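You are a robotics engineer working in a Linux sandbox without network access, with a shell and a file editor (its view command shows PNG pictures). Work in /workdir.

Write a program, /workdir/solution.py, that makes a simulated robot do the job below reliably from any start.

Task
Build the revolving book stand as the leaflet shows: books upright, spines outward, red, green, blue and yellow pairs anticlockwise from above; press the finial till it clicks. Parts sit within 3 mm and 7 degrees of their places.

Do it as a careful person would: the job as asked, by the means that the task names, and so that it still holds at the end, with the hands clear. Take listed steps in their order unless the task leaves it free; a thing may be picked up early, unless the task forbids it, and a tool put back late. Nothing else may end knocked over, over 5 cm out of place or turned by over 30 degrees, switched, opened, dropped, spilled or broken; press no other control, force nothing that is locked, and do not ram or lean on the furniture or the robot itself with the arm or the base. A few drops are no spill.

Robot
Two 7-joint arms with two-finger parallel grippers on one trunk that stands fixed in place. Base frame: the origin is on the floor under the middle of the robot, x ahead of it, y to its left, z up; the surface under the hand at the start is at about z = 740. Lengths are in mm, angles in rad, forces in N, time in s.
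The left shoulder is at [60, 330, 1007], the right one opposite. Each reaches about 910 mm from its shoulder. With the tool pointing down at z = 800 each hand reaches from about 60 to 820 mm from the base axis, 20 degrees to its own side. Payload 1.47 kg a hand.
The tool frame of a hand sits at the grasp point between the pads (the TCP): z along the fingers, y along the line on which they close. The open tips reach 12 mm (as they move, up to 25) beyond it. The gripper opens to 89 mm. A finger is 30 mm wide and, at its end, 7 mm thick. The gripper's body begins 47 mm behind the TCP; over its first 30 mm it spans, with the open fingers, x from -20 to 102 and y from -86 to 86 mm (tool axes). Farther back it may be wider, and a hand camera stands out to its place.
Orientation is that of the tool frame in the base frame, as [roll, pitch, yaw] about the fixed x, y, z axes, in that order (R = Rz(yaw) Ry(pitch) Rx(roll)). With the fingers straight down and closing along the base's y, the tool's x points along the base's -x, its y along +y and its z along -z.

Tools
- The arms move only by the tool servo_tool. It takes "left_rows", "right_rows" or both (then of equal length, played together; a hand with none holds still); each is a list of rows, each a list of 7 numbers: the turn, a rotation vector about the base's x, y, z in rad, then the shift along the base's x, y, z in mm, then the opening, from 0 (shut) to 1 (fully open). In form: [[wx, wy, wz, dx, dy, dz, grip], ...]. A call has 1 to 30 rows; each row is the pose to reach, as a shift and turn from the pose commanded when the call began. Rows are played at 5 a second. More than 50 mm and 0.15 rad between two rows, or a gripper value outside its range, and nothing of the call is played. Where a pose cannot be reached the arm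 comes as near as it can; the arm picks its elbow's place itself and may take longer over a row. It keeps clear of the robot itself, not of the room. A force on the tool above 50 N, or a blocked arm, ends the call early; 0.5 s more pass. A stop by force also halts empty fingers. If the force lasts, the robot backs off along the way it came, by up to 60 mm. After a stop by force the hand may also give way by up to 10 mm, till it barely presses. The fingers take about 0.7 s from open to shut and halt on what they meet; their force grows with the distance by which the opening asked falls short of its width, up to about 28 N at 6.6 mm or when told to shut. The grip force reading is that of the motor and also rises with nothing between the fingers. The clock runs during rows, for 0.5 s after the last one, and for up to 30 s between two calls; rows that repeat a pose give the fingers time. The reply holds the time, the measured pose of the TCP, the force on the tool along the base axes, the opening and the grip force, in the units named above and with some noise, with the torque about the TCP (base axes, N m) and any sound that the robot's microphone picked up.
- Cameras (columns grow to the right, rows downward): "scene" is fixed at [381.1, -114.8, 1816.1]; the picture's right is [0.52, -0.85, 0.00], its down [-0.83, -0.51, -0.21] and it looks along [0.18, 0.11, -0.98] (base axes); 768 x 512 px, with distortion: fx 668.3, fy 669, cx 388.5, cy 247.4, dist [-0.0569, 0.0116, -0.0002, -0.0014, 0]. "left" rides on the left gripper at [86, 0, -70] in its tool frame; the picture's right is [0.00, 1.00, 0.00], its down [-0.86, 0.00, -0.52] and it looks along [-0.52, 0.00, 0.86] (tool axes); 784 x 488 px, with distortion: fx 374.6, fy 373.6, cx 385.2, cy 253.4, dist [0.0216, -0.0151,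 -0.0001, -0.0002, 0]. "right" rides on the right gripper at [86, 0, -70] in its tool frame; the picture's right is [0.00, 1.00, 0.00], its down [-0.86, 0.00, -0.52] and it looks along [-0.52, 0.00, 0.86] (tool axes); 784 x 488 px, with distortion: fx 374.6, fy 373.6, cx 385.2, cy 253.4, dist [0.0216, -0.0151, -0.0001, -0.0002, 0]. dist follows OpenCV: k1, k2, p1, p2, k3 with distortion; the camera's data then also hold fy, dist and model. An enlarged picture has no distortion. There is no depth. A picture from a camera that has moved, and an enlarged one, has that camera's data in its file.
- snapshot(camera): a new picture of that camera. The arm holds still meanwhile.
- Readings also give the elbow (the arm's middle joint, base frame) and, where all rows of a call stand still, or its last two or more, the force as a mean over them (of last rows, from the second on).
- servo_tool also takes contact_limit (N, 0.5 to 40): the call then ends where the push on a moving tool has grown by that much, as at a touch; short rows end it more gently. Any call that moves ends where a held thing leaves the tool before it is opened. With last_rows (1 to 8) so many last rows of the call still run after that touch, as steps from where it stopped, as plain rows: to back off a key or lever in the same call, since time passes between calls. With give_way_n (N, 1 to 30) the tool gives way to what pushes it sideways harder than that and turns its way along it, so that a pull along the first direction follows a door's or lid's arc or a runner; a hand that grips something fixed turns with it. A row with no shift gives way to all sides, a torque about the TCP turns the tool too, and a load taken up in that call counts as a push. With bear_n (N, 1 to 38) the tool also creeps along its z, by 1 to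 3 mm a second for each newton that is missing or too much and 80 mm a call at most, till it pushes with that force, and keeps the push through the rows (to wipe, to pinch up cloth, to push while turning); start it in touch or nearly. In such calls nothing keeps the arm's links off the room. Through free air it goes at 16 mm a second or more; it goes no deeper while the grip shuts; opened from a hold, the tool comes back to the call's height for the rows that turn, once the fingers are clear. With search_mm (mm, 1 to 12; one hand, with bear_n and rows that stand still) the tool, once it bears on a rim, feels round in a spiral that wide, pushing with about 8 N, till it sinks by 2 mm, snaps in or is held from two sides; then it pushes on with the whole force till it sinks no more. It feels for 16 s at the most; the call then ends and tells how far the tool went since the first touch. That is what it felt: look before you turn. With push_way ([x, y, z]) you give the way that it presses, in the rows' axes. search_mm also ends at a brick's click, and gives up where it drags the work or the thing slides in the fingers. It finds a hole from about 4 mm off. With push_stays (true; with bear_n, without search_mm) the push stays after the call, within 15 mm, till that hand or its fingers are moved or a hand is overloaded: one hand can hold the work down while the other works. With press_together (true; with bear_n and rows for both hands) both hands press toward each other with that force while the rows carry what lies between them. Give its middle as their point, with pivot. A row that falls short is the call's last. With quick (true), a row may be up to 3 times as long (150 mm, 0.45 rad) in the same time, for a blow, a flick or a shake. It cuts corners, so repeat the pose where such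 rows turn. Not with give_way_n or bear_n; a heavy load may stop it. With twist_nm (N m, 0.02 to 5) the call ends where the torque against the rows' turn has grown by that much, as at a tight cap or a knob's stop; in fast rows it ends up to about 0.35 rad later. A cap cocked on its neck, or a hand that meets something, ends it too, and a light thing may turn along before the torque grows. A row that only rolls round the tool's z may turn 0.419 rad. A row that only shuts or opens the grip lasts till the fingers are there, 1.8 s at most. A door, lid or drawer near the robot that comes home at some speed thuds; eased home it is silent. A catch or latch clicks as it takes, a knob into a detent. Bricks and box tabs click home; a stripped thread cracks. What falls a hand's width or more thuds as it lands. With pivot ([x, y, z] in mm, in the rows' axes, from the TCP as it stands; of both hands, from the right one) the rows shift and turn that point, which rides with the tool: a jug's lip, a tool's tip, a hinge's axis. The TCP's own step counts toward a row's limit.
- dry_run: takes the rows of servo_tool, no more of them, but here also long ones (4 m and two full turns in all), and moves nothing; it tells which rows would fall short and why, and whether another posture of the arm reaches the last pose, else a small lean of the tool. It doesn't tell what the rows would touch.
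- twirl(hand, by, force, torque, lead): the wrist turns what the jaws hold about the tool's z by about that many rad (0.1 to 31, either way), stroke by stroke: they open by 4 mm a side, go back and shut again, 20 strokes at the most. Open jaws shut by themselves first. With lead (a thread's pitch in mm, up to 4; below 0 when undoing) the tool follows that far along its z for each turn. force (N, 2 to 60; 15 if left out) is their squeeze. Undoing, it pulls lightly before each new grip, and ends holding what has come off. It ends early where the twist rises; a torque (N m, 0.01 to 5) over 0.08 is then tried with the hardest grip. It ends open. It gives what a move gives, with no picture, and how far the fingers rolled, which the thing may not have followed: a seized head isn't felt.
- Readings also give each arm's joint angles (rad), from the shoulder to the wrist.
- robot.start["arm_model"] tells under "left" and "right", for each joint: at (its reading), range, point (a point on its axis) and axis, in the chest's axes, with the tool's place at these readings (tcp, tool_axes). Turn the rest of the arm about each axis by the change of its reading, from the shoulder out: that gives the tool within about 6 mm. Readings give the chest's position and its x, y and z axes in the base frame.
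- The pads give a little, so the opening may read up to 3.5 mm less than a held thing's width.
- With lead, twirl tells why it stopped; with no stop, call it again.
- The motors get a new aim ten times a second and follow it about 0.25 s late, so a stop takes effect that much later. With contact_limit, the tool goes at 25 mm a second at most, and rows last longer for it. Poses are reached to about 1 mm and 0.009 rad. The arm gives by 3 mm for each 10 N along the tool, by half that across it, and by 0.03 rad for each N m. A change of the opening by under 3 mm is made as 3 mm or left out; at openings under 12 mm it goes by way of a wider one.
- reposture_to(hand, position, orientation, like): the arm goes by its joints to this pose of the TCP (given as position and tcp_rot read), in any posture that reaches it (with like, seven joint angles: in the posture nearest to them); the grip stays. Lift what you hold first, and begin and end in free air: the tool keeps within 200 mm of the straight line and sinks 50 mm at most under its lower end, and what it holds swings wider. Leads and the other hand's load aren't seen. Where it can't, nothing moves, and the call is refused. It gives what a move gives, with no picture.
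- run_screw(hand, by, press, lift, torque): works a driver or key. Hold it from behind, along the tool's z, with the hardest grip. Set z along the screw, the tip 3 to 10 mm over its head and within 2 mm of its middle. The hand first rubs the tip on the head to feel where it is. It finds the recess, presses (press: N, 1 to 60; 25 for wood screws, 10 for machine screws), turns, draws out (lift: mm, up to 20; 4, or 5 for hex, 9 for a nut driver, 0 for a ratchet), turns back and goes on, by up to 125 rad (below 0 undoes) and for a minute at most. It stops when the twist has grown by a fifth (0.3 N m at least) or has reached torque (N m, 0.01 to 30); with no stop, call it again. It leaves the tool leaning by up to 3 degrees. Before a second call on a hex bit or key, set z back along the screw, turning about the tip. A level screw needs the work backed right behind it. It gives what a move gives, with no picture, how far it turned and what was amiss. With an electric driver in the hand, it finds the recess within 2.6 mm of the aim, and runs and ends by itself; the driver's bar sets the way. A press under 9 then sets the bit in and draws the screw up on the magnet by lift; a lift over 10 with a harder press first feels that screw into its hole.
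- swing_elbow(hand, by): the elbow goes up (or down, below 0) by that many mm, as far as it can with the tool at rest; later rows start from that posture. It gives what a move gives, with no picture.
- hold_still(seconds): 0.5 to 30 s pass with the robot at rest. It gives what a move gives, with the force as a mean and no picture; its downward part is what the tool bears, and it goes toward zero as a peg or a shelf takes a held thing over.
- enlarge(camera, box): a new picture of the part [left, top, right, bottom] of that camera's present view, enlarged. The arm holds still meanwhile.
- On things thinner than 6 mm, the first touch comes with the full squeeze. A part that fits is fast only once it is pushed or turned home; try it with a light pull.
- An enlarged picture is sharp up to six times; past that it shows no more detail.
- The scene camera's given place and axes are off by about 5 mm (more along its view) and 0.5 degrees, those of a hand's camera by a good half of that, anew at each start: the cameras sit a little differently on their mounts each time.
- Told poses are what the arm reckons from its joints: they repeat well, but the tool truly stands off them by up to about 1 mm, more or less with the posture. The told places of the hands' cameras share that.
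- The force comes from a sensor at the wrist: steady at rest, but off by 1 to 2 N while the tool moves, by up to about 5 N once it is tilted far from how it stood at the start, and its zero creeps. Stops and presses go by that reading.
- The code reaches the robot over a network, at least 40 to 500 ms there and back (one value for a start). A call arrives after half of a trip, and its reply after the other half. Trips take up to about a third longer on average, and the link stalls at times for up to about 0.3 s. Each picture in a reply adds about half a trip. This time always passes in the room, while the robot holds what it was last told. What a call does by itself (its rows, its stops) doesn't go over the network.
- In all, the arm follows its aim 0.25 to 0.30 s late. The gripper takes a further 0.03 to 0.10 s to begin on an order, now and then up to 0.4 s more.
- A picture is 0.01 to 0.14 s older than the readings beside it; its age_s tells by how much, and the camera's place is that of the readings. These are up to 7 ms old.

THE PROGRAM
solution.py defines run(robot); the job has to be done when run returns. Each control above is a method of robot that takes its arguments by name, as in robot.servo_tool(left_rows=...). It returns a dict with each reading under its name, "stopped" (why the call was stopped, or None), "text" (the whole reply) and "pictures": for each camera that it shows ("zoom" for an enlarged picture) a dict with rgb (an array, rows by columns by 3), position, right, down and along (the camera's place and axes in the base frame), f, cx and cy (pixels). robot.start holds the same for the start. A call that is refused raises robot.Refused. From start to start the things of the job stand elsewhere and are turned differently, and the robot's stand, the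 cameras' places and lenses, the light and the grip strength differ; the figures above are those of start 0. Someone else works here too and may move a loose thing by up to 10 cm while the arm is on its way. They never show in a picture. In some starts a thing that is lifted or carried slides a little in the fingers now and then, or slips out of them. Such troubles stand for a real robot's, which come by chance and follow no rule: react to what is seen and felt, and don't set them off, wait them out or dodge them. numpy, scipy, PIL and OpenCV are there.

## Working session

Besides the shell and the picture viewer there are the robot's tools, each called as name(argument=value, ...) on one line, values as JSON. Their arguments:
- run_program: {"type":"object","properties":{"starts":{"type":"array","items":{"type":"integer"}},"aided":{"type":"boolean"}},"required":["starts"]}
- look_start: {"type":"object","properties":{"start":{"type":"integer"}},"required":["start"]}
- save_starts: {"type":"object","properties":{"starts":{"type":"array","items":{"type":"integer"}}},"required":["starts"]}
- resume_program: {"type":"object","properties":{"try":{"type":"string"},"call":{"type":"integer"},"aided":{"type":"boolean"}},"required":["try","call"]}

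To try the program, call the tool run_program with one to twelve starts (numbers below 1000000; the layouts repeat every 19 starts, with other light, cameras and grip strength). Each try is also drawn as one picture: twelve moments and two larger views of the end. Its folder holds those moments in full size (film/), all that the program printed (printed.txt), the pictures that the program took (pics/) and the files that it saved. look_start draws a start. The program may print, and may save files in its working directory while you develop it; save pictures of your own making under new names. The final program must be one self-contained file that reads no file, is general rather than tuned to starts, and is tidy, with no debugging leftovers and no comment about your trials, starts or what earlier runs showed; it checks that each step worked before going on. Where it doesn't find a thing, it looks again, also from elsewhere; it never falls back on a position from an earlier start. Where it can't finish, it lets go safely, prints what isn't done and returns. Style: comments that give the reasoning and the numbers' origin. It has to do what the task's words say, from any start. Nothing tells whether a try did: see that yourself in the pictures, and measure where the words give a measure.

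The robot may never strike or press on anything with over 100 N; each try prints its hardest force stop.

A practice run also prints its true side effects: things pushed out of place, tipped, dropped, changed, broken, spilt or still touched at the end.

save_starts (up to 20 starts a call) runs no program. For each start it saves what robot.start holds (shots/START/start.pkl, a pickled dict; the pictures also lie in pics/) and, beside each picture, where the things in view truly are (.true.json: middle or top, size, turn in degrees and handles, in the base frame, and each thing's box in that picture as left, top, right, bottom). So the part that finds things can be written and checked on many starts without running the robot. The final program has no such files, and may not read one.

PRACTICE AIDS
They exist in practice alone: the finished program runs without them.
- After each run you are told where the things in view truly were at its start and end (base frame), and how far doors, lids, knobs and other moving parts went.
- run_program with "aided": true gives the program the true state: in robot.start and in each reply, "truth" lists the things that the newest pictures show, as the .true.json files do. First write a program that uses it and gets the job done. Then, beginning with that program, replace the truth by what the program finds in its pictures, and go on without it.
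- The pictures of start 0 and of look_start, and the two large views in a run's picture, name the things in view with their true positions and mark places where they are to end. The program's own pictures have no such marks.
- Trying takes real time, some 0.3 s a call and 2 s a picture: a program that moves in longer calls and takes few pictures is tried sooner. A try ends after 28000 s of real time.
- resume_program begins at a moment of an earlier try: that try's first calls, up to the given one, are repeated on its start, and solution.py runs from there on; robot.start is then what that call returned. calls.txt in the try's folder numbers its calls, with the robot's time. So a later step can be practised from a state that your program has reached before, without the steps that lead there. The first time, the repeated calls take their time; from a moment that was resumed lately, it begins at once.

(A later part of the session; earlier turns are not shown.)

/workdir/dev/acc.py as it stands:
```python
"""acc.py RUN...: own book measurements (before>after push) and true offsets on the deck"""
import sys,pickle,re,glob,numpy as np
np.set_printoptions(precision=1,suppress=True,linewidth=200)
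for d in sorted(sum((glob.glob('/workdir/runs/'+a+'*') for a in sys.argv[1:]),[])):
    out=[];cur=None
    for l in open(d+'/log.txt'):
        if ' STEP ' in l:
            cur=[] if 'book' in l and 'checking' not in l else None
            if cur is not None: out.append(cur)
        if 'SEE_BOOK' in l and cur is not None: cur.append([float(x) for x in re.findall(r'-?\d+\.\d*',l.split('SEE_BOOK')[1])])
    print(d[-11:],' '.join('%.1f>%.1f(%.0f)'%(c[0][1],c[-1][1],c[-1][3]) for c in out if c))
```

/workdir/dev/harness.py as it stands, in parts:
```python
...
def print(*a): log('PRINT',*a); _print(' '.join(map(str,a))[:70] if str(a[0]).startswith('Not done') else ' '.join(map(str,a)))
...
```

```bash
cd /workdir && python3 dev/acc.py 014 016; grep -n "STEP" runs/016_start46/log.txt | sed -n 14,23p
```

```text
014_start31 
014_start32 -0.2>-0.2(-0) 0.2>0.3(-0) 0.6>0.6(0) 0.5>0.3(-0) -0.3>0.1(-0) 0.7>0.6(-0) -0.9>-0.5(0) -0.1>-0.3(-0)
014_start33 -0.4>-0.5(0) 0.3>0.0(-0) 0.5>-0.1(0) 0.4>0.2(-0) -0.2>-0.2(-0) 0.6>0.4(0) -0.6>-0.1(-0) -0.7>-0.3(-0)
014_start34 -0.4>-0.3(-0) 0.5>0.5(-1) 0.8>0.8(0) 0.4>0.3(-0) -0.0>-0.2(-0) -0.1>0.5(-0) -0.2>-0.1(-0) -0.9>-0.5(-1)
014_start35 
014_start36 0.4>-0.0(-0) -0.2>0.1(-0) -0.2>-0.2(-0) -0.2>-0.1(-1) -0.6>-0.1(-0) 0.5>0.2(-0) -0.6>0.1(0) 0.3>0.1(-0)
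016_start31 0.1>-0.2(0) -0.3>-0.1(-0) 0.2>-0.0(0) 0.1>-0.0(-0) 0.9>1.4(1) 1.1>0.8(-0) 0.3>-0.0(0) 0.1>-0.3(-0)
016_start35 0.2>0.7(-0) -0.7>-0.4(-0) 0.1>-0.0(0) 0.2>-0.0(-0) -0.2>-0.5(-0) -0.1>0.2(0) -0.2>-0.8(0) 0.1>-0.2(-0)
016_start37 0.2>-0.3(-0) 0.7>0.5(-0) 0.4>0.3(-0) 0.5>0.0(-1) -0.2>-0.4(-0) -0.2>-0.2(-1) -0.0>-0.3(0) -0.4>-0.4(-0)
016_start39 -0.0>-0.2(0) 0.6>-0.3(-0) 0.5>0.0(0) 0.7>0.3(-0) -0.0>0.1(0) -0.3>-0.4(-0) -0.1>0.3(-0) -0.3>0.0(-0)
016_start41 0.5>0.5(0) 0.8>0.5(-1) 0.0>-2.1(-0) 0.9>0.7(-0) -1.1>-0.2(-0) 0.4>0.3(-0) -0.9>-0.6(0) 0.1>-0.1(-0)
016_start44 0.2>0.1(-0) 0.5>0.6(-0) 0.5>-0.3(-0) 0.1>-0.3(-1) -0.0>0.1(-0) 0.2>0.7(-1) -0.1>-0.4(0) -0.8>1.8(-0)
016_start45 -0.1>0.0(-0) -0.0>0.1(-0) 0.3>-0.1(0) 0.2>-0.3(-0) -0.3>0.0(0) 0.9>1.0(-0) -0.8>-0.4(0) -0.8>1.5(-0)
016_start46 -0.4>0.1(-0) 0.4>-0.1(-0) 0.6>0.2(0) 1.6>1.4(0) -0.0>-0.2(-0) -0.4>0.5(0) -1.2>0.0(0) 1.4>2.6(0)
644:386 601 STEP red book 1
698:419 647 STEP red book 2
750:456 697 STEP green book 1
799:490 742 STEP green book 2
849:524 789 STEP blue book 1
903:561 841 STEP blue book 2
1139:704 1077 STEP yellow book 1
1187:737 1122 STEP yellow book 2
1331:816 1258 STEP checking yellow book 2
1336:818 1259 STEP checking yellow book 1
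```

```bash
cd /workdir && for r in 016_start41:"green book 1" 016_start44:"yellow book 2" 016_start45:"yellow book 2" 016_start39:"red book 1"; do d=${r%%:*}; s=${r#*:}; echo $d; awk -v s="STEP $s" 'index($0,s){f=1;next} /STEP/{f=0} f' runs/$d/log.txt | tail -11 | sed 's/  */ /g; s/\[ /[/g; s/ \]/]/g' | cut -c1-150 | grep -v "book \["; done; grep -n "def finger_boxes" -A16 src/12_shapes.py; grep -n "^BOOK" -B8 -A8 src/12_shapes.py
```

```text
016_start41
625 888 . r ser 6 [0.2 1.3 0.2] -> [530.5, -152.7, 947.8] F [0.5, -0.1, 0.3] o 11.90 j357 [0.12 0.15 1.79] 
626 888 fit#420 lower deck [169] s=0.87 [520.55 -63.43 765.41] yaw 1.00 lean [-0.17 -0.18] step [-0.59 0.77 -0.19] [0.08 -0.15 0.47]
626 888 SEE_BOOK [23.37 0.04 -0.02] yaw -1.14 lean [-0.38 0.04]
627 890 . r ser 5 [0.5 -27.5 -131.2] -> [530.0, -180.2, 816.5] F [-0.1, -0.1, 0.3] o 11.90 j357 [0.1 0.18 1.67] 
628 892 . r ser 10 [-0.5 27.9 0.1] ('contact_limit', 6) -> [529.5, -151.9, 817.1] F [0.2, -0.1, 0.2] o 11.90 j357 [0.11 0.17 1.74] 
629 893 . r ser 2 [0.1 -8. -0.] -> [529.5, -159.9, 816.4] F [0.3, 0.1, 0.3] o 11.90 j357 [0.1 0.17 1.72] 
630 895 . r ser 4 [0. 0. 131.2] -> [529.1, -160.3, 948.2] F [0.5, 0.0, 0.2] o 11.90 j357 [0.09 0.15 1.77] 
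631 895 fit#422 lower deck [170] s=0.91 [520.5 -63.14 765.12] yaw 0.93 lean [-0.23 -0.03] step [-0.1 0.42 -0.29] [-0.15 -0.07 -0.06]
631 895 SEE_BOOK [-0.02 -2.12 -0.04] yaw -0.03 lean [-0.27 0.05]
016_start44
621 961 . r ser 4 [2.1 -10. 1.1] -> [458.5, 100.3, 948.2] F [0.2, 0.2, -0.9] o 12.00 j357 [0.42 -0.32 -0.61] 
622 961 fit#387 lower deck [176] s=0.83 [502.35 14.76 765.76] yaw 3.08 lean [-0.09 0.45] step [-0.64 0.14 -0.47] [-0.03 0.03 -0.24]
622 961 SEE_BOOK [23.23 -0.78 0.08] yaw 2.11 lean [-0.12 -0.2]
623 963 . r ser 5 [-1. 28.6 -131.7] -> [457.1, 129.1, 815.3] F [0.5, -0.1, -1.1] o 12.00 j357 [0.38 -0.39 -0.52] 
624 965 . r ser 10 [0.7 -27.7 0.4] ('contact_limit', 6) -> [458.4, 101.2, 816.8] F [0.8, -0.2, -0.8] o 12.00 j357 [0.39 -0.38 -0.54] 
625 966 . r ser 2 [-0.4 8. -0.1] -> [457.2, 109.7, 816.4] F [0.5, -0.2, -0.7] o 12.00 j357 [0.38 -0.38 -0.53] 
626 968 . r ser 4 [0. 0. 131.5] -> [458.0, 109.4, 948.3] F [0.3, 0.1, -0.7] o 12.00 j357 [0.42 -0.32 -0.6] 
627 968 fit#389 lower deck [177] s=0.81 [502.55 14.42 765.43] yaw 3.35 lean [-0.07 0.49] step [0.2 -0.32 -0.33] [-0.04 0.02 0.27]
627 968 SEE_BOOK [-0.53 1.84 0.02] yaw -0.34 lean [0.1 -0.18]
016_start45
679 1032 . r ser 4 [1.1 -11.4 0.6] -> [434.6, -25.9, 948.1] F [0.6, -0.4, -0.1] o 11.90 j357 [0.15 -0.14 -0.82] 
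680 1032 fit#419 lower deck [196] s=0.82 [478.15 -112.68 765.38] yaw 2.45 lean [-0.17 0.25] step [-0.2 -0.31 -0.37] [-0.14 0.01 -0.28]
680 1032 SEE_BOOK [23.54 -0.77 -0.04] yaw 2.23 lean [-0.61 -0.25]
681 1033 . r ser 5 [-0.3 28.4 -131.6] -> [434.3, 2.5, 815.9] F [0.4, -0.4, 0.2] o 11.90 j357 [0.16 -0.22 -0.7] 
682 1036 . r ser 10 [0.5 -28. 0.2] ('contact_limit', 6) -> [435.1, -25.2, 816.6] F [1.0, -0.3, -0.2] o 11.90 j357 [0.15 -0.22 -0.74] 
683 1037 . r ser 2 [-0.3 8. -0.] -> [434.6, -17.6, 816.3] F [0.7, -0.9, 0.0] o 11.90 j357 [0.16 -0.22 -0.72] 
684 1038 . r ser 4 [0. 0. 131.5] -> [434.2, -18.0, 948.3] F [0.4, -0.8, 0.5] o 11.90 j357 [0.19 -0.15 -0.8] 
685 1038 fit#421 lower deck [197] s=0.76 [478.27 -113.01 765.3] yaw 2.71 lean [-0.17 0.29] step [0.11 -0.3 -0.09] [-0.04 0. 0.26]
685 1038 SEE_BOOK [0. 1.53 0.06] yaw -0.05 lean [0.05 -0.17]
016_start39
411 773 . r ser 6 [1.3 0.1 0.1] -> [252.7, -142.0, 947.3] F [0.9, 0.2, 0.3] o 12.00 j357 [-0.32 -0.39 -2.02] 
412 773 fit#243 lower deck [120] s=0.90 [342.34 -132.91 766.12] yaw 0.74 lean [-0.28 0.07] step [1.08 0.13 0.33] [-0.03 -0.13 -0.31]
412 773 SEE_BOOK [22.26 -0.01 0.08] yaw 0.26 lean [0.16 0.1]
413 776 . r ser 5 [-26.2 0.2 -130.6] -> [226.9, -142.2, 817.0] F [0.6, 0.1, 0.2] o 12.00 j357 [-0.35 -0.53 -1.87] 
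414 779 . r ser 9 [26.7 0.4 0.1] ('contact_limit', 6) -> [254.1, -141.6, 817.2] F [0.7, 0.0, 0.0] o 12.00 j357 [-0.41 -0.55 -1.93] 
415 780 . r ser 2 [-8. -0.1 -0.] -> [245.9, -141.9, 817.3] F [0.4, 0.3, 0.5] o 12.00 j357 [-0.39 -0.55 -1.91] 
416 782 . r ser 4 [0. 0. 130.7] -> [245.9, -141.5, 948.1] F [0.7, 0.5, 0.1] o 12.00 j357 [-0.28 -0.37 -2.] 
417 782 fit#245 lower deck [121] s=0.89 [342.53 -132.97 765.95] yaw 0.88 lean [-0.15 0.08] step [0.3 -0.06 -0.17] [-0. 0.13 0.14]
417 782 SEE_BOOK [-0.7 -0.17 -0.06] yaw 0.10 lean [0.07 0.07]
163:def finger_boxes(opening):
164-    """The fingers' bulk in the tool frame, as one hand's camera shows the other hand."""
165-    gap, tip = opening / 2, tip_reach(opening)
166-    finger = [((-15, gap, tip - 42), (15, gap + 6.5, tip)),                  # the thin end
167-              ((-8.5, gap, tip - 18), (8.5, gap + 15, tip - 7.5)),           # the rib on its back
168-              ((-15, gap, tip - 52), (15, gap + 15, tip - 18)),
169-              ((-15, gap, tip - 55), (15, gap + 20, tip - 41)),              # the linkage
170-              ((-15, gap + 3, tip - 75), (15, gap + 36, tip - 52)),
171-              ((-15, gap + 20, tip - 85), (15, min(gap + 60, 86), tip - 62))]
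172-    return finger + [((low[0], -high[1], low[2]), (high[0], -low[1], high[2])) for low, high in finger]
173-
174-
175-# Palm, wrist, camera and the camera's bracket.
176-BODY_BOXES = [((-28, -60, -85), (28, 60, -47)), ((-53, -55, -300), (42, 55, -83)),
177-              ((74, -16, -100), (110, 16, -58)), ((30, -10, -130), (90, 10, -80))]
178-
179-
129-              [(0, 2), (4, 3.9), (8, 3.9), (8.01, 6.7), (17, 6.7), (19, 4.8), (22, 6.3), (26, 4.6), (42, 6.2),
130-               (54, 6.2), (70, 4.7), (75, 6.3), (79, 4.8), (81, 6.7), (89, 6.7), (89.01, 3.9), (94, 3.9),
131-               (98.2, 2.2)],
132-              [(8.01, 6.7, 30), (89, 6.7, 36), (98.2, 2.2, 16)], [((-6.5, -6.5, 0), (6.5, 6.5, 98))], 2.5)
133-FINIAL = Turned("finial", "brass", [(0, 11), (13, 11), (15.5, 5.8), (21, 9.7), (24, 9.9), (31, 4)],
134-                [(0, 11, 40), (0, 4.2, 20), (13, 11, 40), (31, 4, 12)], [((-10, -10, 0), (10, 10, 31))], 1.2)
135-FINIAL_DROOP = 0.11    # on its side it tips by this angle onto its bulb
136-# A book's spine faces its +x and bears a label near the top. The pages lie a little inside the covers.
137:BOOK = Shape("book", "white", [
138-    *[line((-25, y, z), (23, y, z), 8) for y in (-12.05, 12.05) for z in (0.3, 70.1)],
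139-    *[line((-23, y, 69.2), (21, y, 69.2), 14) for y in (-9.85, 9.85)],
140-    *[line((x, -9.5, z), (x, 9.5, z), 10) for x, z in ((-23.5, 1.5), (-23.5, 68.5), (21.3, 69.2), (24.7, 0.5))],
141-    *[line((x, side * y, 0), (x, side * y, 70), 8)
142-      for x, y in ((-24.2, 9.7), (-24.9, 11.9), (22.8, 12.1)) for side in (-1, 1)],
143-    line((24.2, -11, 69.3), (24.2, 11, 69.3), 5),
144-    *[line((25, -8.6, z), (25, 8.6, z), 8) for z in (44.3, 60.3)],
145-    *[line((25, y, 44.3), (25, y, 60.3), 5) for y in (-8.6, 8.6)]],
```

```bash
cd /workdir && for r in 016_start41:"green book 1" 016_start44:"yellow book 2" 016_start45:"yellow book 2"; do d=${r%%:*}; s=${r#*:}; echo $d; for p in "" "checking "; do awk -v s="STEP $p$s" 'index($0,s){f=1;next} /STEP/{f=0} f' runs/$d/log.txt | sed 's/  */ /g; s/\[ /[/g; s/ \]/]/g' | cut -c1-150 | grep -E -B1 "SEE_BOOK|LOWER|SETTLE" | grep -v '^--'; done; done; ls runs/016_start41 | grep -v ck_
```

```text
016_start41
613 869 . r ser 2 [-0.6 -1.3 -11.3] -> [528.6, -153.9, 948.2] F [0.2, -0.2, -0.1] o 24.10 j357 [0.31 -0.01 -1.22] 
613 869 SETTLE [0.37 0.71 -0.43] yaw -0.09 lean [0.07 -0.25]
619 876 . r ser 1 [-0.2 -0.3 0.] -> [528.2, -153.9, 861.1] F [0.1, 0.1, 0.0] o 24.10 j357 [0.3 -0.05 -1.19] 
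619 876 SETTLE [0.33 -0.26 -0.52] yaw 0.02 lean [0.05 -0.08]
620 878 . r ser 7 [0. 0. -8.5] ('contact_limit', 3) -> [528.7, -154.2, 856.7] F [0.5, -0.2, 0.4] o 24.10 j357 [0.3 -0.06 -1.19] {'stopped': "stopped i
620 878 LOWER green book None [529.5 -132.26 780.63] 780.51
626 888 fit#421 book [169] s=0.95 [529.43 -131.5 780.2] yaw -90.14 lean [-0.13 0.2] step [-0.1 -0.09 -0.02] [-0.04 -0.38 -1.15]
626 888 SEE_BOOK [23.37 0.04 -0.02] yaw -1.14 lean [-0.38 0.04]
631 895 fit#423 book [170] s=0.93 [526.75 -107.83 780.09] yaw -89.10 lean [-0.19 0.25] step [-0.51 -2.09 -0.04] [-0.04 -0.27 -0.03]
631 895 SEE_BOOK [-0.02 -2.12 -0.04] yaw -0.03 lean [-0.27 0.05]
809 1135 fit#521 book [221] s=0.95 [526.9 -107.97 780.27] yaw -88.27 lean [-0.07 0.4] step [-0.04 -0.09 0.03] [-0.13 -0.31 -0.06]
809 1135 SEE_BOOK [0.13 -2.29 0.03] yaw -0.09 lean [-0.31 0.13]
016_start44
611 947 . r ser 2 [-0.4 0.8 -11.7] -> [456.7, 103.6, 948.5] F [0.0, 0.0, -1.8] o 24.00 j357 [0.41 -0.23 -0.65] 
611 947 SETTLE [-0.07 -0.43 -0.48] yaw -0.19 lean [0.03 0.19]
615 953 . r ser 2 [0.2 -0.3 -3.8] -> [456.7, 103.1, 862.4] F [0.3, -0.3, -1.7] o 24.00 j357 [0.42 -0.3 -0.6] 
615 953 SETTLE [0.39 -0.1 0.24] yaw 0.09 lean [0.04 0.11]
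617 955 . r ser 6 [0. 0. -7.7] ('contact_limit', 3) -> [457.1, 103.3, 857.5] F [-0.2, 0.2, -0.5] o 24.00 j357 [0.42 -0.31 -0.6] {'stopped': "stopped i
617 955 LOWER yellow book None [460.01 80.62 781.01] 780.69
622 961 fit#388 book [176] s=0.90 [459.9 80.72 780.26] yaw 95.19 lean [0.12 0.35] step [-0.24 -0.39 0.08] [0.19 -0.12 2.02]
622 961 SEE_BOOK [23.23 -0.78 0.08] yaw 2.11 lean [-0.12 -0.2]
627 968 fit#390 book [177] s=0.89 [458.58 56.32 780.04] yaw 93.01 lean [0.1 0.6] step [-0.6 1.73 0.02] [0.18 0.1 -0.34]
627 968 SEE_BOOK [-0.53 1.84 0.02] yaw -0.34 lean [0.1 -0.18]
629 970 fit#392 book [178] s=0.89 [458.44 56.46 780.58] yaw 92.98 lean [0.13 0.5] step [0.2 -0.02 0.04] [0.15 0.16 0.01]
629 970 SEE_BOOK [-0.42 1.91 0.04] yaw -0.32 lean [0.16 -0.15]
016_start45
670 1019 . r ser 2 [-0.3 1.9 -10.8] -> [434.0, -22.5, 949.7] F [0.5, -0.4, -0.3] o 24.10 j357 [0.14 -0.1 -0.84] 
670 1019 SETTLE [-0.15 -0.8 0.09] yaw 0.02 lean [-0.08 0.23]
674 1025 . r ser 2 [0. -0.3 -3.8] -> [433.8, -22.5, 862.6] F [0.6, -0.5, -0.5] o 24.10 j357 [0.14 -0.13 -0.81] 
674 1025 SETTLE [0.35 -0.39 -0.21] yaw 0.33 lean [-0.09 0.18]
675 1027 . r ser 7 [0. 0. -8.8] ('contact_limit', 3) -> [434.3, -22.1, 858.1] F [0.6, -0.2, 0.6] o 24.10 j357 [0.14 -0.14 -0.81] {'stopped': "stopped 
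675 1027 LOWER yellow book None [436.32 -45.83 780.79] 780.52
680 1032 fit#420 book [196] s=0.97 [436.38 -46. 779.93] yaw 94.68 lean [0.1 -0.35] step [-0.33 -0.07 -0.04] [0.24 -0.61 2.01]
680 1032 SEE_BOOK [23.54 -0.77 -0.04] yaw 2.23 lean [-0.61 -0.25]
685 1038 fit#422 book [197] s=0.90 [435.02 -70.12 780.01] yaw 92.66 lean [-0.01 0.35] step [-0.82 1.43 0.06] [0.17 0.05 -0.05]
685 1038 SEE_BOOK [0. 1.53 0.06] yaw -0.05 lean [0.05 -0.17]
687 1040 fit#424 book [198] s=0.87 [434.85 -69.62 780.07] yaw 92.73 lean [-0. 0.34] step [0.02 -0.03 0.1] [0.17 0.08 0.11]
687 1040 SEE_BOOK [-0.03 1.61 0.1] yaw 0.06 lean [0.08 -0.17]
calls.txt
dump.pkl
film
film.png
log.txt
pics
printed.txt
solution.py
```

```bash
cd /workdir && cat > dev/acc2.py <<'E'
import sys,re,glob,numpy as np
np.set_printoptions(precision=2,suppress=True,linewidth=200)
R=[]
for d in sorted(sum((glob.glob('/workdir/runs/'+a+'*') for a in sys.argv[1:]),[])):
    out=[];cur=None
    for l in open(d+'/log.txt'):
        if ' STEP ' in l:
            cur=[l.split()[-1]] if 'book' in l and 'checking' not in l else None
            if cur is not None: out.append(cur)
        if 'SEE_BOOK' in l and cur is not None: cur.append([float(x) for x in re.findall(r'-?\d+\.\d*',l.split('SEE_BOOK')[1])])
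    R+=[(c[1][1],c[1][3],int(c[0])-1.5,1,c[2][1]) for c in out if len(c)>2 and c[1][0]>15]
R=np.array(R); w=np.linalg.lstsq(R[:,:4],R[:,4],rcond=None)[0]; print(len(R),w,'res',(R[:,4]-R[:,:4]@w).std(),R.std(0),R.mean(0))
print(R[np.argsort(-abs(R[:,1]))[:14]][:,[0,1,2,4]].tolist())
E
python3 dev/acc2.py 011 012 013 014 016
```

```text
118 [0.7  0.41 0.13 0.04] res 0.4625880527556466 [0.54 0.68 0.5  0.   0.62] [ 0.07  0.02 -0.01  1.    0.1 ]
[[-0.77, 2.23, 0.5, 1.53], [1.39, 2.15, 0.5, 2.56], [-0.78, 2.11, 0.5, 1.84], [-1.21, 1.47, -0.5, 0.01], [0.36, -1.28, 0.5, -0.05], [-0.05, -1.28, -0.5, -0.44], [1.17, -1.23, -0.5, 0.63], [-0.76, -1.14, 0.5, -2.19], [0.04, -1.14, -0.5, -2.12], [0.09, 1.09, 0.5, -0.23], [-0.42, 1.07, 0.5, -0.42], [-0.64, 1.06, -0.5, 0.09], [-0.55, 1.04, -0.5, -0.07], [0.62, -1.03, 0.5, -0.31]]
```

```bash
cd /workdir && cat > dev/tries.py <<'E'
import sys,re,glob
for d in sorted(sum((glob.glob('/workdir/runs/'+a+'*') for a in sys.argv[1:]),[])):
    out=[]
    for l in open(d+'/log.txt'):
        if ' STEP ' in l: out.append([l.split('STEP ')[1].strip(),0])
        if ' LOWER ' in l: out[-1][1]+=1
    print(d.split('/')[-1],' '.join('%s%d'%(n.replace('the ','')[:2],c) for n,c in out if c and ('book' not in n or c>1)),'t',l.split()[1])
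E
python3 dev/tries.py 014 016
```

```text
014_start31 fo1 be1 lo1 pa1 pa1 pa1 pa7 t 906
014_start32 fo1 be1 lo1 pa1 pa1 pa1 pa3 po1 po1 po1 po1 to1 fi2 t 1140
014_start33 fo1 be1 lo2 pa1 pa1 pa1 pa1 po1 po1 po1 po1 re2 to1 fi1 t 1555
014_start34 fo1 be1 lo1 pa1 pa1 pa1 pa1 po1 po1 po1 po1 to1 fi1 t 1294
014_start35 fo1 t 439
014_start36 fo1 be1 lo1 pa2 pa1 pa1 pa1 po1 po1 po1 po1 ye2 to1 fi1 t 1070
016_start31 fo1 be1 lo1 pa1 pa1 pa1 pa1 po1 po1 po1 po1 to1 fi2 t 1527
016_start35 fo1 be1 lo1 pa1 pa1 pa1 pa1 po1 po11 po1 po1 to1 fi1 t 1346
016_start37 fo1 be1 lo2 pa4 pa1 pa1 pa1 po1 po1 po1 po1 to1 fi1 t 1159
016_start39 fo1 be2 lo1 pa2 pa1 pa1 pa2 po1 po1 po1 po1 to1 fi1 t 1348
016_start41 fo1 be1 lo2 pa2 pa17 pa1 pa1 po1 po1 po1 po1 re2 to1 fi1 t 1253
016_start44 fo1 be1 lo2 pa1 pa1 pa1 pa1 po1 po1 po1 po1 to1 fi1 t 1104
016_start45 fo1 be1 lo2 pa1 pa1 pa1 pa1 po1 po1 po1 po1 gr2 to1 fi1 t 1169
016_start46 fo1 be1 lo2 pa1 pa2 pa1 pa2 po1 po1 po1 po1 bl4 ye2 to1 fi1 t 1444
```

```bash
cd /workdir && awk -v s="STEP post 2" 'index($0,s){f=1;next} /STEP/{f=0} f' runs/016_start35/log.txt | sed 's/  */ /g; s/\[ /[/g; s/ \]/]/g' | grep -E "PRINT|LOWER|PICK|SEE_LOAD" | cut -c1-170 | head -40;  awk -v s="STEP partition 2" 'index($0,s){f=1;next} /STEP/{f=0} f' runs/016_start41/log.txt | sed 's/  */ /g; s/\[ /[/g; s/ \]/]/g' | grep -E "PRINT|PICK|fit#" | cut -c1-170 | (head -16; echo ...; tail -18)
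```

```text
307 608 PICK post [377.6 -246.42 750.04] yaw -0.01 lean [1.14 -0.47] up [-0.02 0.01 1.] bottom 750.00 grasp [379.49 -247.19 844.96] yaw 165.00 lean [-1.14 0.47] w 13.00 r
318 627 SEE_LOAD post n 19 moved [0.1 -0.08 0.04] [0.06 -0.05 -0.]
321 630 SEE_LOAD post n 19 moved [0.02 -0.08 -0.05] [0.05 -0.04 -0.]
324 635 LOWER post None [412.03 28.73 779.3] 772.32
325 635 SEE_LOAD post n 19 moved [-0.18 -0.83 -0.1] [0.51 -0.13 0.01]
328 640 LOWER post None [411.93 29.3 779.2] 772.32
329 640 SEE_LOAD post n 19 moved [-0.01 -0.18 -0.09] [0.12 -0.04 0.]
333 647 LOWER post None [412.18 28.4 778.99] 772.32
334 647 SEE_LOAD post n 19 moved [0.01 -0.12 -0.1] [0.06 -0.03 0.]
337 650 SEE_LOAD post n 19 moved [0.05 0.04 -0.05] [-0.02 -0.01 -0.]
340 655 LOWER post None [413.1 28.46 779.34] 772.36
341 655 SEE_LOAD post n 19 moved [0.02 -0.12 -0.06] [0.06 -0.03 0.]
344 661 LOWER post None [412.19 28.11 779.1] 772.36
345 661 SEE_LOAD post n 19 moved [0.04 -0.01 -0.04] [0.01 -0.02 -0.]
348 666 LOWER post None [412.02 27.61 779.25] 772.36
349 666 SEE_LOAD post n 19 moved [0.03 -0.01 -0.05] [0.01 -0.02 -0.]
352 669 SEE_LOAD post n 19 moved [0.05 0.08 -0.04] [-0.03 -0.01 -0.]
355 674 LOWER post None [412.97 29.93 779.33] 772.18
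356 674 SEE_LOAD post n 19 moved [0. -0.1 -0.08] [0.04 -0.03 -0.]
359 680 LOWER post None [412.89 28.78 779.21] 772.18
360 680 SEE_LOAD post n 19 moved [0.01 -0.01 -0.07] [0.01 -0.02 -0.]
364 686 LOWER post None [414.28 29.38 779.38] 772.18
365 686 SEE_LOAD post n 19 moved [0.03 -0.02 -0.03] [0.01 -0.02 -0.]
368 690 SEE_LOAD post n 19 moved [0.05 0.07 -0.03] [-0.03 -0.01 -0.]
371 694 LOWER post None [413.87 30.33 779.64] 772.30
372 694 SEE_LOAD post n 19 moved [-0. -0.07 -0.07] [0.04 -0.03 -0.]
377 703 LOWER post None [414.92 28.69 772.21] 772.30
162 299 fit#150 partition [42] s=0.84 [447.58 94.92 747.41] yaw 90.45 lean [0.05 0.29] step [0.29 -0.22 -0.88] [-0.04 0.14 0.49]
164 300 fit#151 partition [43] s=0.98 [446.89 94.93 747.57] yaw 90.10 lean [0.01 0.27] step [0. 0.72 0.16] [-0.04 -0.01 -0.34]
164 300 PICK partition [446.9 94.97 747.9] yaw 90.10 lean [0. 0.] up [-0. 0. 1.] bottom 748.00 grasp [446.9 94.97 835.51] yaw 90.10 lean [-0. -0.] w 5.00 room 15.00 cost 
168 304 fit#152 partition [44] s=0.93 [447.4 94.7 747.72] yaw 89.61 lean [-0.24 0.26] step [-0.09 -0.21 -0.15] [-0.13 0.25 -0.61]
175 316 fit#153 partition [45] s=0.80 [534.77 -20.6 882.64] yaw -90.09 lean [-0.24 0.08] step [-0.02 0. 0.12] [0. 0.01 -0.]
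175 316 fit#154 partition [45] s=0.88 [534.77 -20.6 882.64] yaw -90.44 lean [-0.3 0.08] step [-0. -0.07 0.] [0.06 0. -0.35]
176 316 fit#155 lower deck [46] s=0.95 [521.19 -63.98 765.82] yaw -0.00 lean [-0.02 0.05] step [0.36 0.41 0.07] [-0.06 0.11 0.04]
178 318 fit#156 partition [47] s=0.95 [535.94 -15.27 797.54] yaw -89.93 lean [-0.2 0.05] step [-0.03 0. -0.02] [-0. -0.02 -0.]
178 318 fit#157 partition [47] s=0.91 [535.94 -15.27 797.54] yaw -89.99 lean [-0.2 0.05] step [-0. -0.01 -0.] [0.01 0. -0.06]
179 318 fit#158 lower deck [48] s=0.99 [521.08 -63.84 766.] yaw 0.00 lean [-0.01 -0.05] step [-0.11 0.05 0.17] [0.1 0.01 0.01]
184 322 fit#159 partition [49] s=0.90 [534.89 -20.5 780.89] yaw -89.98 lean [-0.23 0.08] step [-0.02 0. 0.06] [0. -0.01 -0.]
184 322 fit#160 partition [49] s=0.90 [534.93 -20.5 780.89] yaw -89.96 lean [-0.22 0.08] step [-0. 0.06 0.] [-0.01 0. 0.03]
189 327 fit#161 partition [50] s=0.70 [534.57 -20.05 780.93] yaw -89.94 lean [-0.23 0.05] step [0.06 0. 0.01] [-0. -0.02 0.]
189 327 fit#162 partition [50] s=0.70 [534.57 -20.05 780.94] yaw -89.94 lean [-0.23 0.05] step [0.06 -0. 0.02] [-0. -0.02 0.]
189 327 fit#163 partition [50] s=0.95 [534.57 -20.01 780.79] yaw -89.94 lean [-0.23 -0.33] step [0.5 -0. -0.13] [-0. 0.37 0.]
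189 327 fit#164 partition [50] s=0.85 [534.53 -20.05 780.93] yaw -89.92 lean [-0.2 0.05] step [-0. 0. -0.] [-0.03 0. 0.02]
...
303 443 fit#243 partition [72, 73, 74, 75] s=0.40 [536.85 76.24 811.84] yaw 89.52 lean [-2.74 75.45] step [5.03 -5.07 5.98] [6.48 -0.37 -2.5]
303 443 fit#244 partition [72, 73, 74, 75] s=0.27 [542.62 -201.61 822.48] yaw -77.53 lean [2.01 -2.91] step [6.93 2.84 -2.04] [0.81 6.58 0.92]
303 443 fit#245 partition [72, 73, 74, 75] s=0.27 [539.3 -192.38 825.3] yaw -74.38 lean [2.07 -19.58] step [3.86 -0.1 -0.92] [2.07 16.21 5.53]
305 452 fit#246 partition [76] s=0.62 [446.1 96.58 756.52] yaw 91.30 lean [-0. 0.44] step [2. 0.9 -6.37] [0.1 0.44 1.35]
307 453 fit#247 partition [77] s=0.92 [447.21 97.77 758.17] yaw 90.62 lean [-0.03 1.03] step [1.62 -1.12 1.65] [-0.02 0.6 -0.68]
307 453 PICK partition [447.42 93.22 747.9] yaw 90.62 lean [-0. 0.] up [-0. -0. 1.] bottom 748.00 grasp [447.42 93.22 835.51] yaw -89.38 lean [0. -0.] w 5.00 room 15.00 c
311 458 fit#248 partition [78] s=0.90 [447. 93.51 747.19] yaw 91.00 lean [0.21 -0.08] step [0.38 -0.31 -0.7] [0.25 -0.08 0.39]
317 466 fit#249 partition [79] s=0.44 [535. -20.94 882.57] yaw 89.47 lean [-0.02 0.29] step [-0. -0. -0.02] [-0. -0.02 -0.]
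317 466 fit#250 partition [79] s=0.44 [535. -20.94 882.56] yaw 89.47 lean [-0.02 0.29] step [-0. 0. -0.02] [-0. -0.02 -0.]
317 466 fit#251 partition [79] s=0.78 [535.01 -19.59 882.72] yaw 89.47 lean [-0.03 -1.04] step [-0.36 -0. 0.11] [-0. -1.35 -0.]
317 466 fit#252 partition [79] s=0.84 [535.4 -19.59 882.72] yaw 89.49 lean [-0.27 -1.04] step [0. -0.09 -0.] [-0.24 -0. 0.02]
318 466 fit#253 lower deck [80] s=0.97 [521.3 -64.5 765.82] yaw -0.54 lean [0. 0.04] step [0.51 -0.14 -0.46] [-0.01 0.13 0.02]
320 468 fit#254 partition [81] s=0.67 [536.77 -16.86 798.] yaw 89.50 lean [-0.1 0.24] step [-0.06 -0. -0.02] [-0. 0.03 -0.]
320 468 fit#255 partition [81] s=0.67 [536.77 -16.89 797.98] yaw 89.50 lean [-0.1 0.23] step [-0.1 -0. -0.05] [-0. 0.02 -0.]
320 468 fit#256 partition [81] s=1.00 [536.77 -17.26 798.34] yaw 89.50 lean [-0.09 1.52] step [1.17 0. 0.29] [0. 1.3 0.]
320 468 fit#257 partition [81] s=0.95 [536.86 -17.26 798.34] yaw 89.61 lean [-0.12 1.52] step [0. -0.05 0.] [-0.04 -0. 0.11]
321 468 fit#258 lower deck [82] s=0.98 [520.99 -64.57 765.97] yaw -0.56 lean [0. -0.08] step [-0.31 -0.17 0.15] [0.12 0.01 -0.02]
328 476 fit#259 partition [83] s=0.87 [535.39 -19.98 771.7] yaw 89.06 lean [0.67 -0.57] step [0.36 -0.99 -0.34] [0.67 -0.48 -0.39]
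```

```bash
cd /workdir && awk -v s="STEP post 2" 'index($0,s){f=1;next} /STEP/{f=0} f' runs/016_start35/log.txt | sed 's/  */ /g; s/\[ /[/g; s/ \]/]/g' | grep -E -B3 "LOWER" | grep -E " \. r" | sed 's/j357.*//; s/.*->//' | paste - - | head -12; awk -v s="STEP post 2" 'index($0,s){f=1;next} /STEP/{f=0} f' runs/016_start35/log.txt | sed 's/  */ /g; s/\[ /[/g; s/ \]/]/g' | grep "lower deck" | cut -c1-90; echo;  awk -v s="STEP partition 2" 'index($0,s){f=1;next} /STEP/{f=0} f' runs/016_start41/log.txt | sed 's/  */ /g; s/\[ /[/g; s/ \]/]/g' | grep -E -B3 "LOWER" | grep -E " \. l" | sed 's/j357.*//; s/.*->//' | paste - - | head -15
```

```text
 [411.8, 28.9, 877.9] F [0.2, 0.5, -0.3] o 12.80 	 [412.0, 28.9, 874.1] F [0.3, 0.5, 0.4] o 12.80 
 [411.0, 29.1, 878.5] F [0.2, 0.4, -0.3] o 12.80 	 [411.4, 29.5, 873.9] F [0.3, 0.4, 0.4] o 12.80 
 [411.2, 28.4, 878.4] F [0.2, 0.4, -0.4] o 12.80 	 [411.8, 28.7, 873.6] F [0.3, 0.5, 0.5] o 12.80 
 [412.5, 28.2, 877.6] F [0.1, 0.5, -0.2] o 12.80 	 [412.9, 28.8, 873.8] F [0.3, 0.5, 0.6] o 12.80 
 [411.6, 27.8, 877.8] F [0.2, 0.5, -0.2] o 12.80 	 [412.1, 28.5, 873.5] F [0.2, 0.5, 0.7] o 12.80 
 [413.1, 27.5, 877.3] F [0.3, 0.4, -0.2] o 12.80 	 [412.8, 27.7, 873.6] F [0.3, 0.6, 0.6] o 12.80 
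 [413.0, 28.2, 877.0] F [0.2, 0.6, -0.1] o 12.80 	 [413.4, 29.5, 873.6] F [0.2, 0.7, 0.7] o 12.80 
 [412.8, 27.3, 877.4] F [0.3, 0.6, 0.0] o 12.80 	 [413.4, 28.4, 873.4] F [0.2, 0.8, 0.6] o 12.80 
 [414.6, 27.9, 877.3] F [0.2, 0.4, -0.2] o 12.80 	 [414.8, 29.0, 873.5] F [0.2, 0.6, 0.5] o 12.80 
 [413.3, 29.3, 877.1] F [0.1, 0.4, 0.0] o 12.80 	 [413.7, 30.1, 873.7] F [0.2, 0.5, 0.7] o 12.80 
 [415.1, 27.3, 870.0] F [0.9, -0.2, 0.2] o 12.80 	 [415.4, 28.4, 866.2] F [0.5, 0.1, 0.6] o 12.80 
319 627 fit#259 lower deck [96] s=0.92 [477.38 -35.45 765.24] yaw 0.82 lean [0.12 0.07] st
322 630 fit#264 lower deck [98] s=0.94 [477.81 -35.72 765.29] yaw 0.81 lean [0.13 0.1] ste
338 650 fit#281 lower deck [103] s=0.94 [478.4 -35.96 765.31] yaw 1.02 lean [0.16 0.12] st
353 669 fit#298 lower deck [108] s=0.87 [478.77 -35.98 765.14] yaw 0.64 lean [0.17 0.15] s
369 690 fit#315 lower deck [113] s=0.81 [478.67 -36.23 765.25] yaw -0.17 lean [0.17 0.13] 

 [534.4, -19.8, 870.6] F [-0.2, 0.2, -0.3] o 4.80 	 [534.6, -20.0, 868.0] F [-0.3, 0.1, 0.3] o 4.80 
 [533.9, -19.4, 869.9] F [-0.1, 0.3, -0.5] o 4.80 	 [534.4, -19.5, 868.0] F [-0.2, 0.1, 0.4] o 4.80 
 [534.4, -19.7, 870.0] F [0.0, 0.2, -0.4] o 4.80 	 [534.8, -19.7, 868.0] F [-0.1, -0.2, -0.1] o 4.80 
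 [536.2, -19.7, 870.1] F [-0.1, 0.3, -0.3] o 4.80 	 [536.0, -19.9, 868.3] F [0.1, 0.0, 0.7] o 4.80 
 [534.6, -19.7, 870.0] F [0.0, 0.2, -0.5] o 4.80 	 [534.8, -19.8, 867.0] F [-0.3, 0.3, -0.4] o 4.80 
 [535.7, -20.5, 870.4] F [0.0, 0.1, -0.4] o 4.80 	 [536.5, -21.0, 868.2] F [-0.2, 0.1, 0.4] o 4.80 
 [534.8, -19.3, 870.3] F [-0.1, 0.3, -0.3] o 4.80 	 [535.2, -19.6, 868.2] F [-0.2, 0.1, 0.3] o 4.80 
 [534.2, -20.5, 870.1] F [-0.1, 0.0, -0.4] o 4.80 	 [534.4, -20.5, 867.4] F [-0.4, 0.0, 0.0] o 4.80 
 [535.4, -19.9, 870.4] F [-0.1, 0.1, -0.5] o 4.80 	 [535.5, -19.9, 868.3] F [0.0, 0.1, 0.0] o 4.80 
 [535.0, -19.2, 870.1] F [0.0, 0.2, -0.4] o 4.80 	 [535.0, -19.5, 866.8] F [-0.5, 0.4, 0.2] o 4.80 
 [535.7, -20.7, 870.1] F [-0.1, 0.1, -0.3] o 4.80 	 [535.9, -21.0, 868.2] F [0.0, -0.1, 0.5] o 4.80 
 [535.7, -19.1, 870.2] F [-0.1, 0.1, -0.3] o 4.80 	 [536.0, -19.5, 868.0] F [0.0, 0.0, 0.3] o 4.80 
 [534.1, -20.4, 870.1] F [0.1, 0.4, -0.3] o 4.80 	 [534.4, -20.3, 866.9] F [0.0, 0.4, -0.2] o 4.80 
 [536.7, -20.1, 870.7] F [-0.1, 0.2, -0.3] o 4.80 	 [536.4, -20.1, 868.0] F [0.2, 0.3, 0.6] o 4.80 
 [535.2, -18.9, 870.6] F [-0.1, 0.3, -0.3] o 4.80 	 [534.9, -19.0, 867.9] F [-0.1, 0.1, 0.7] o 4.80 
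```

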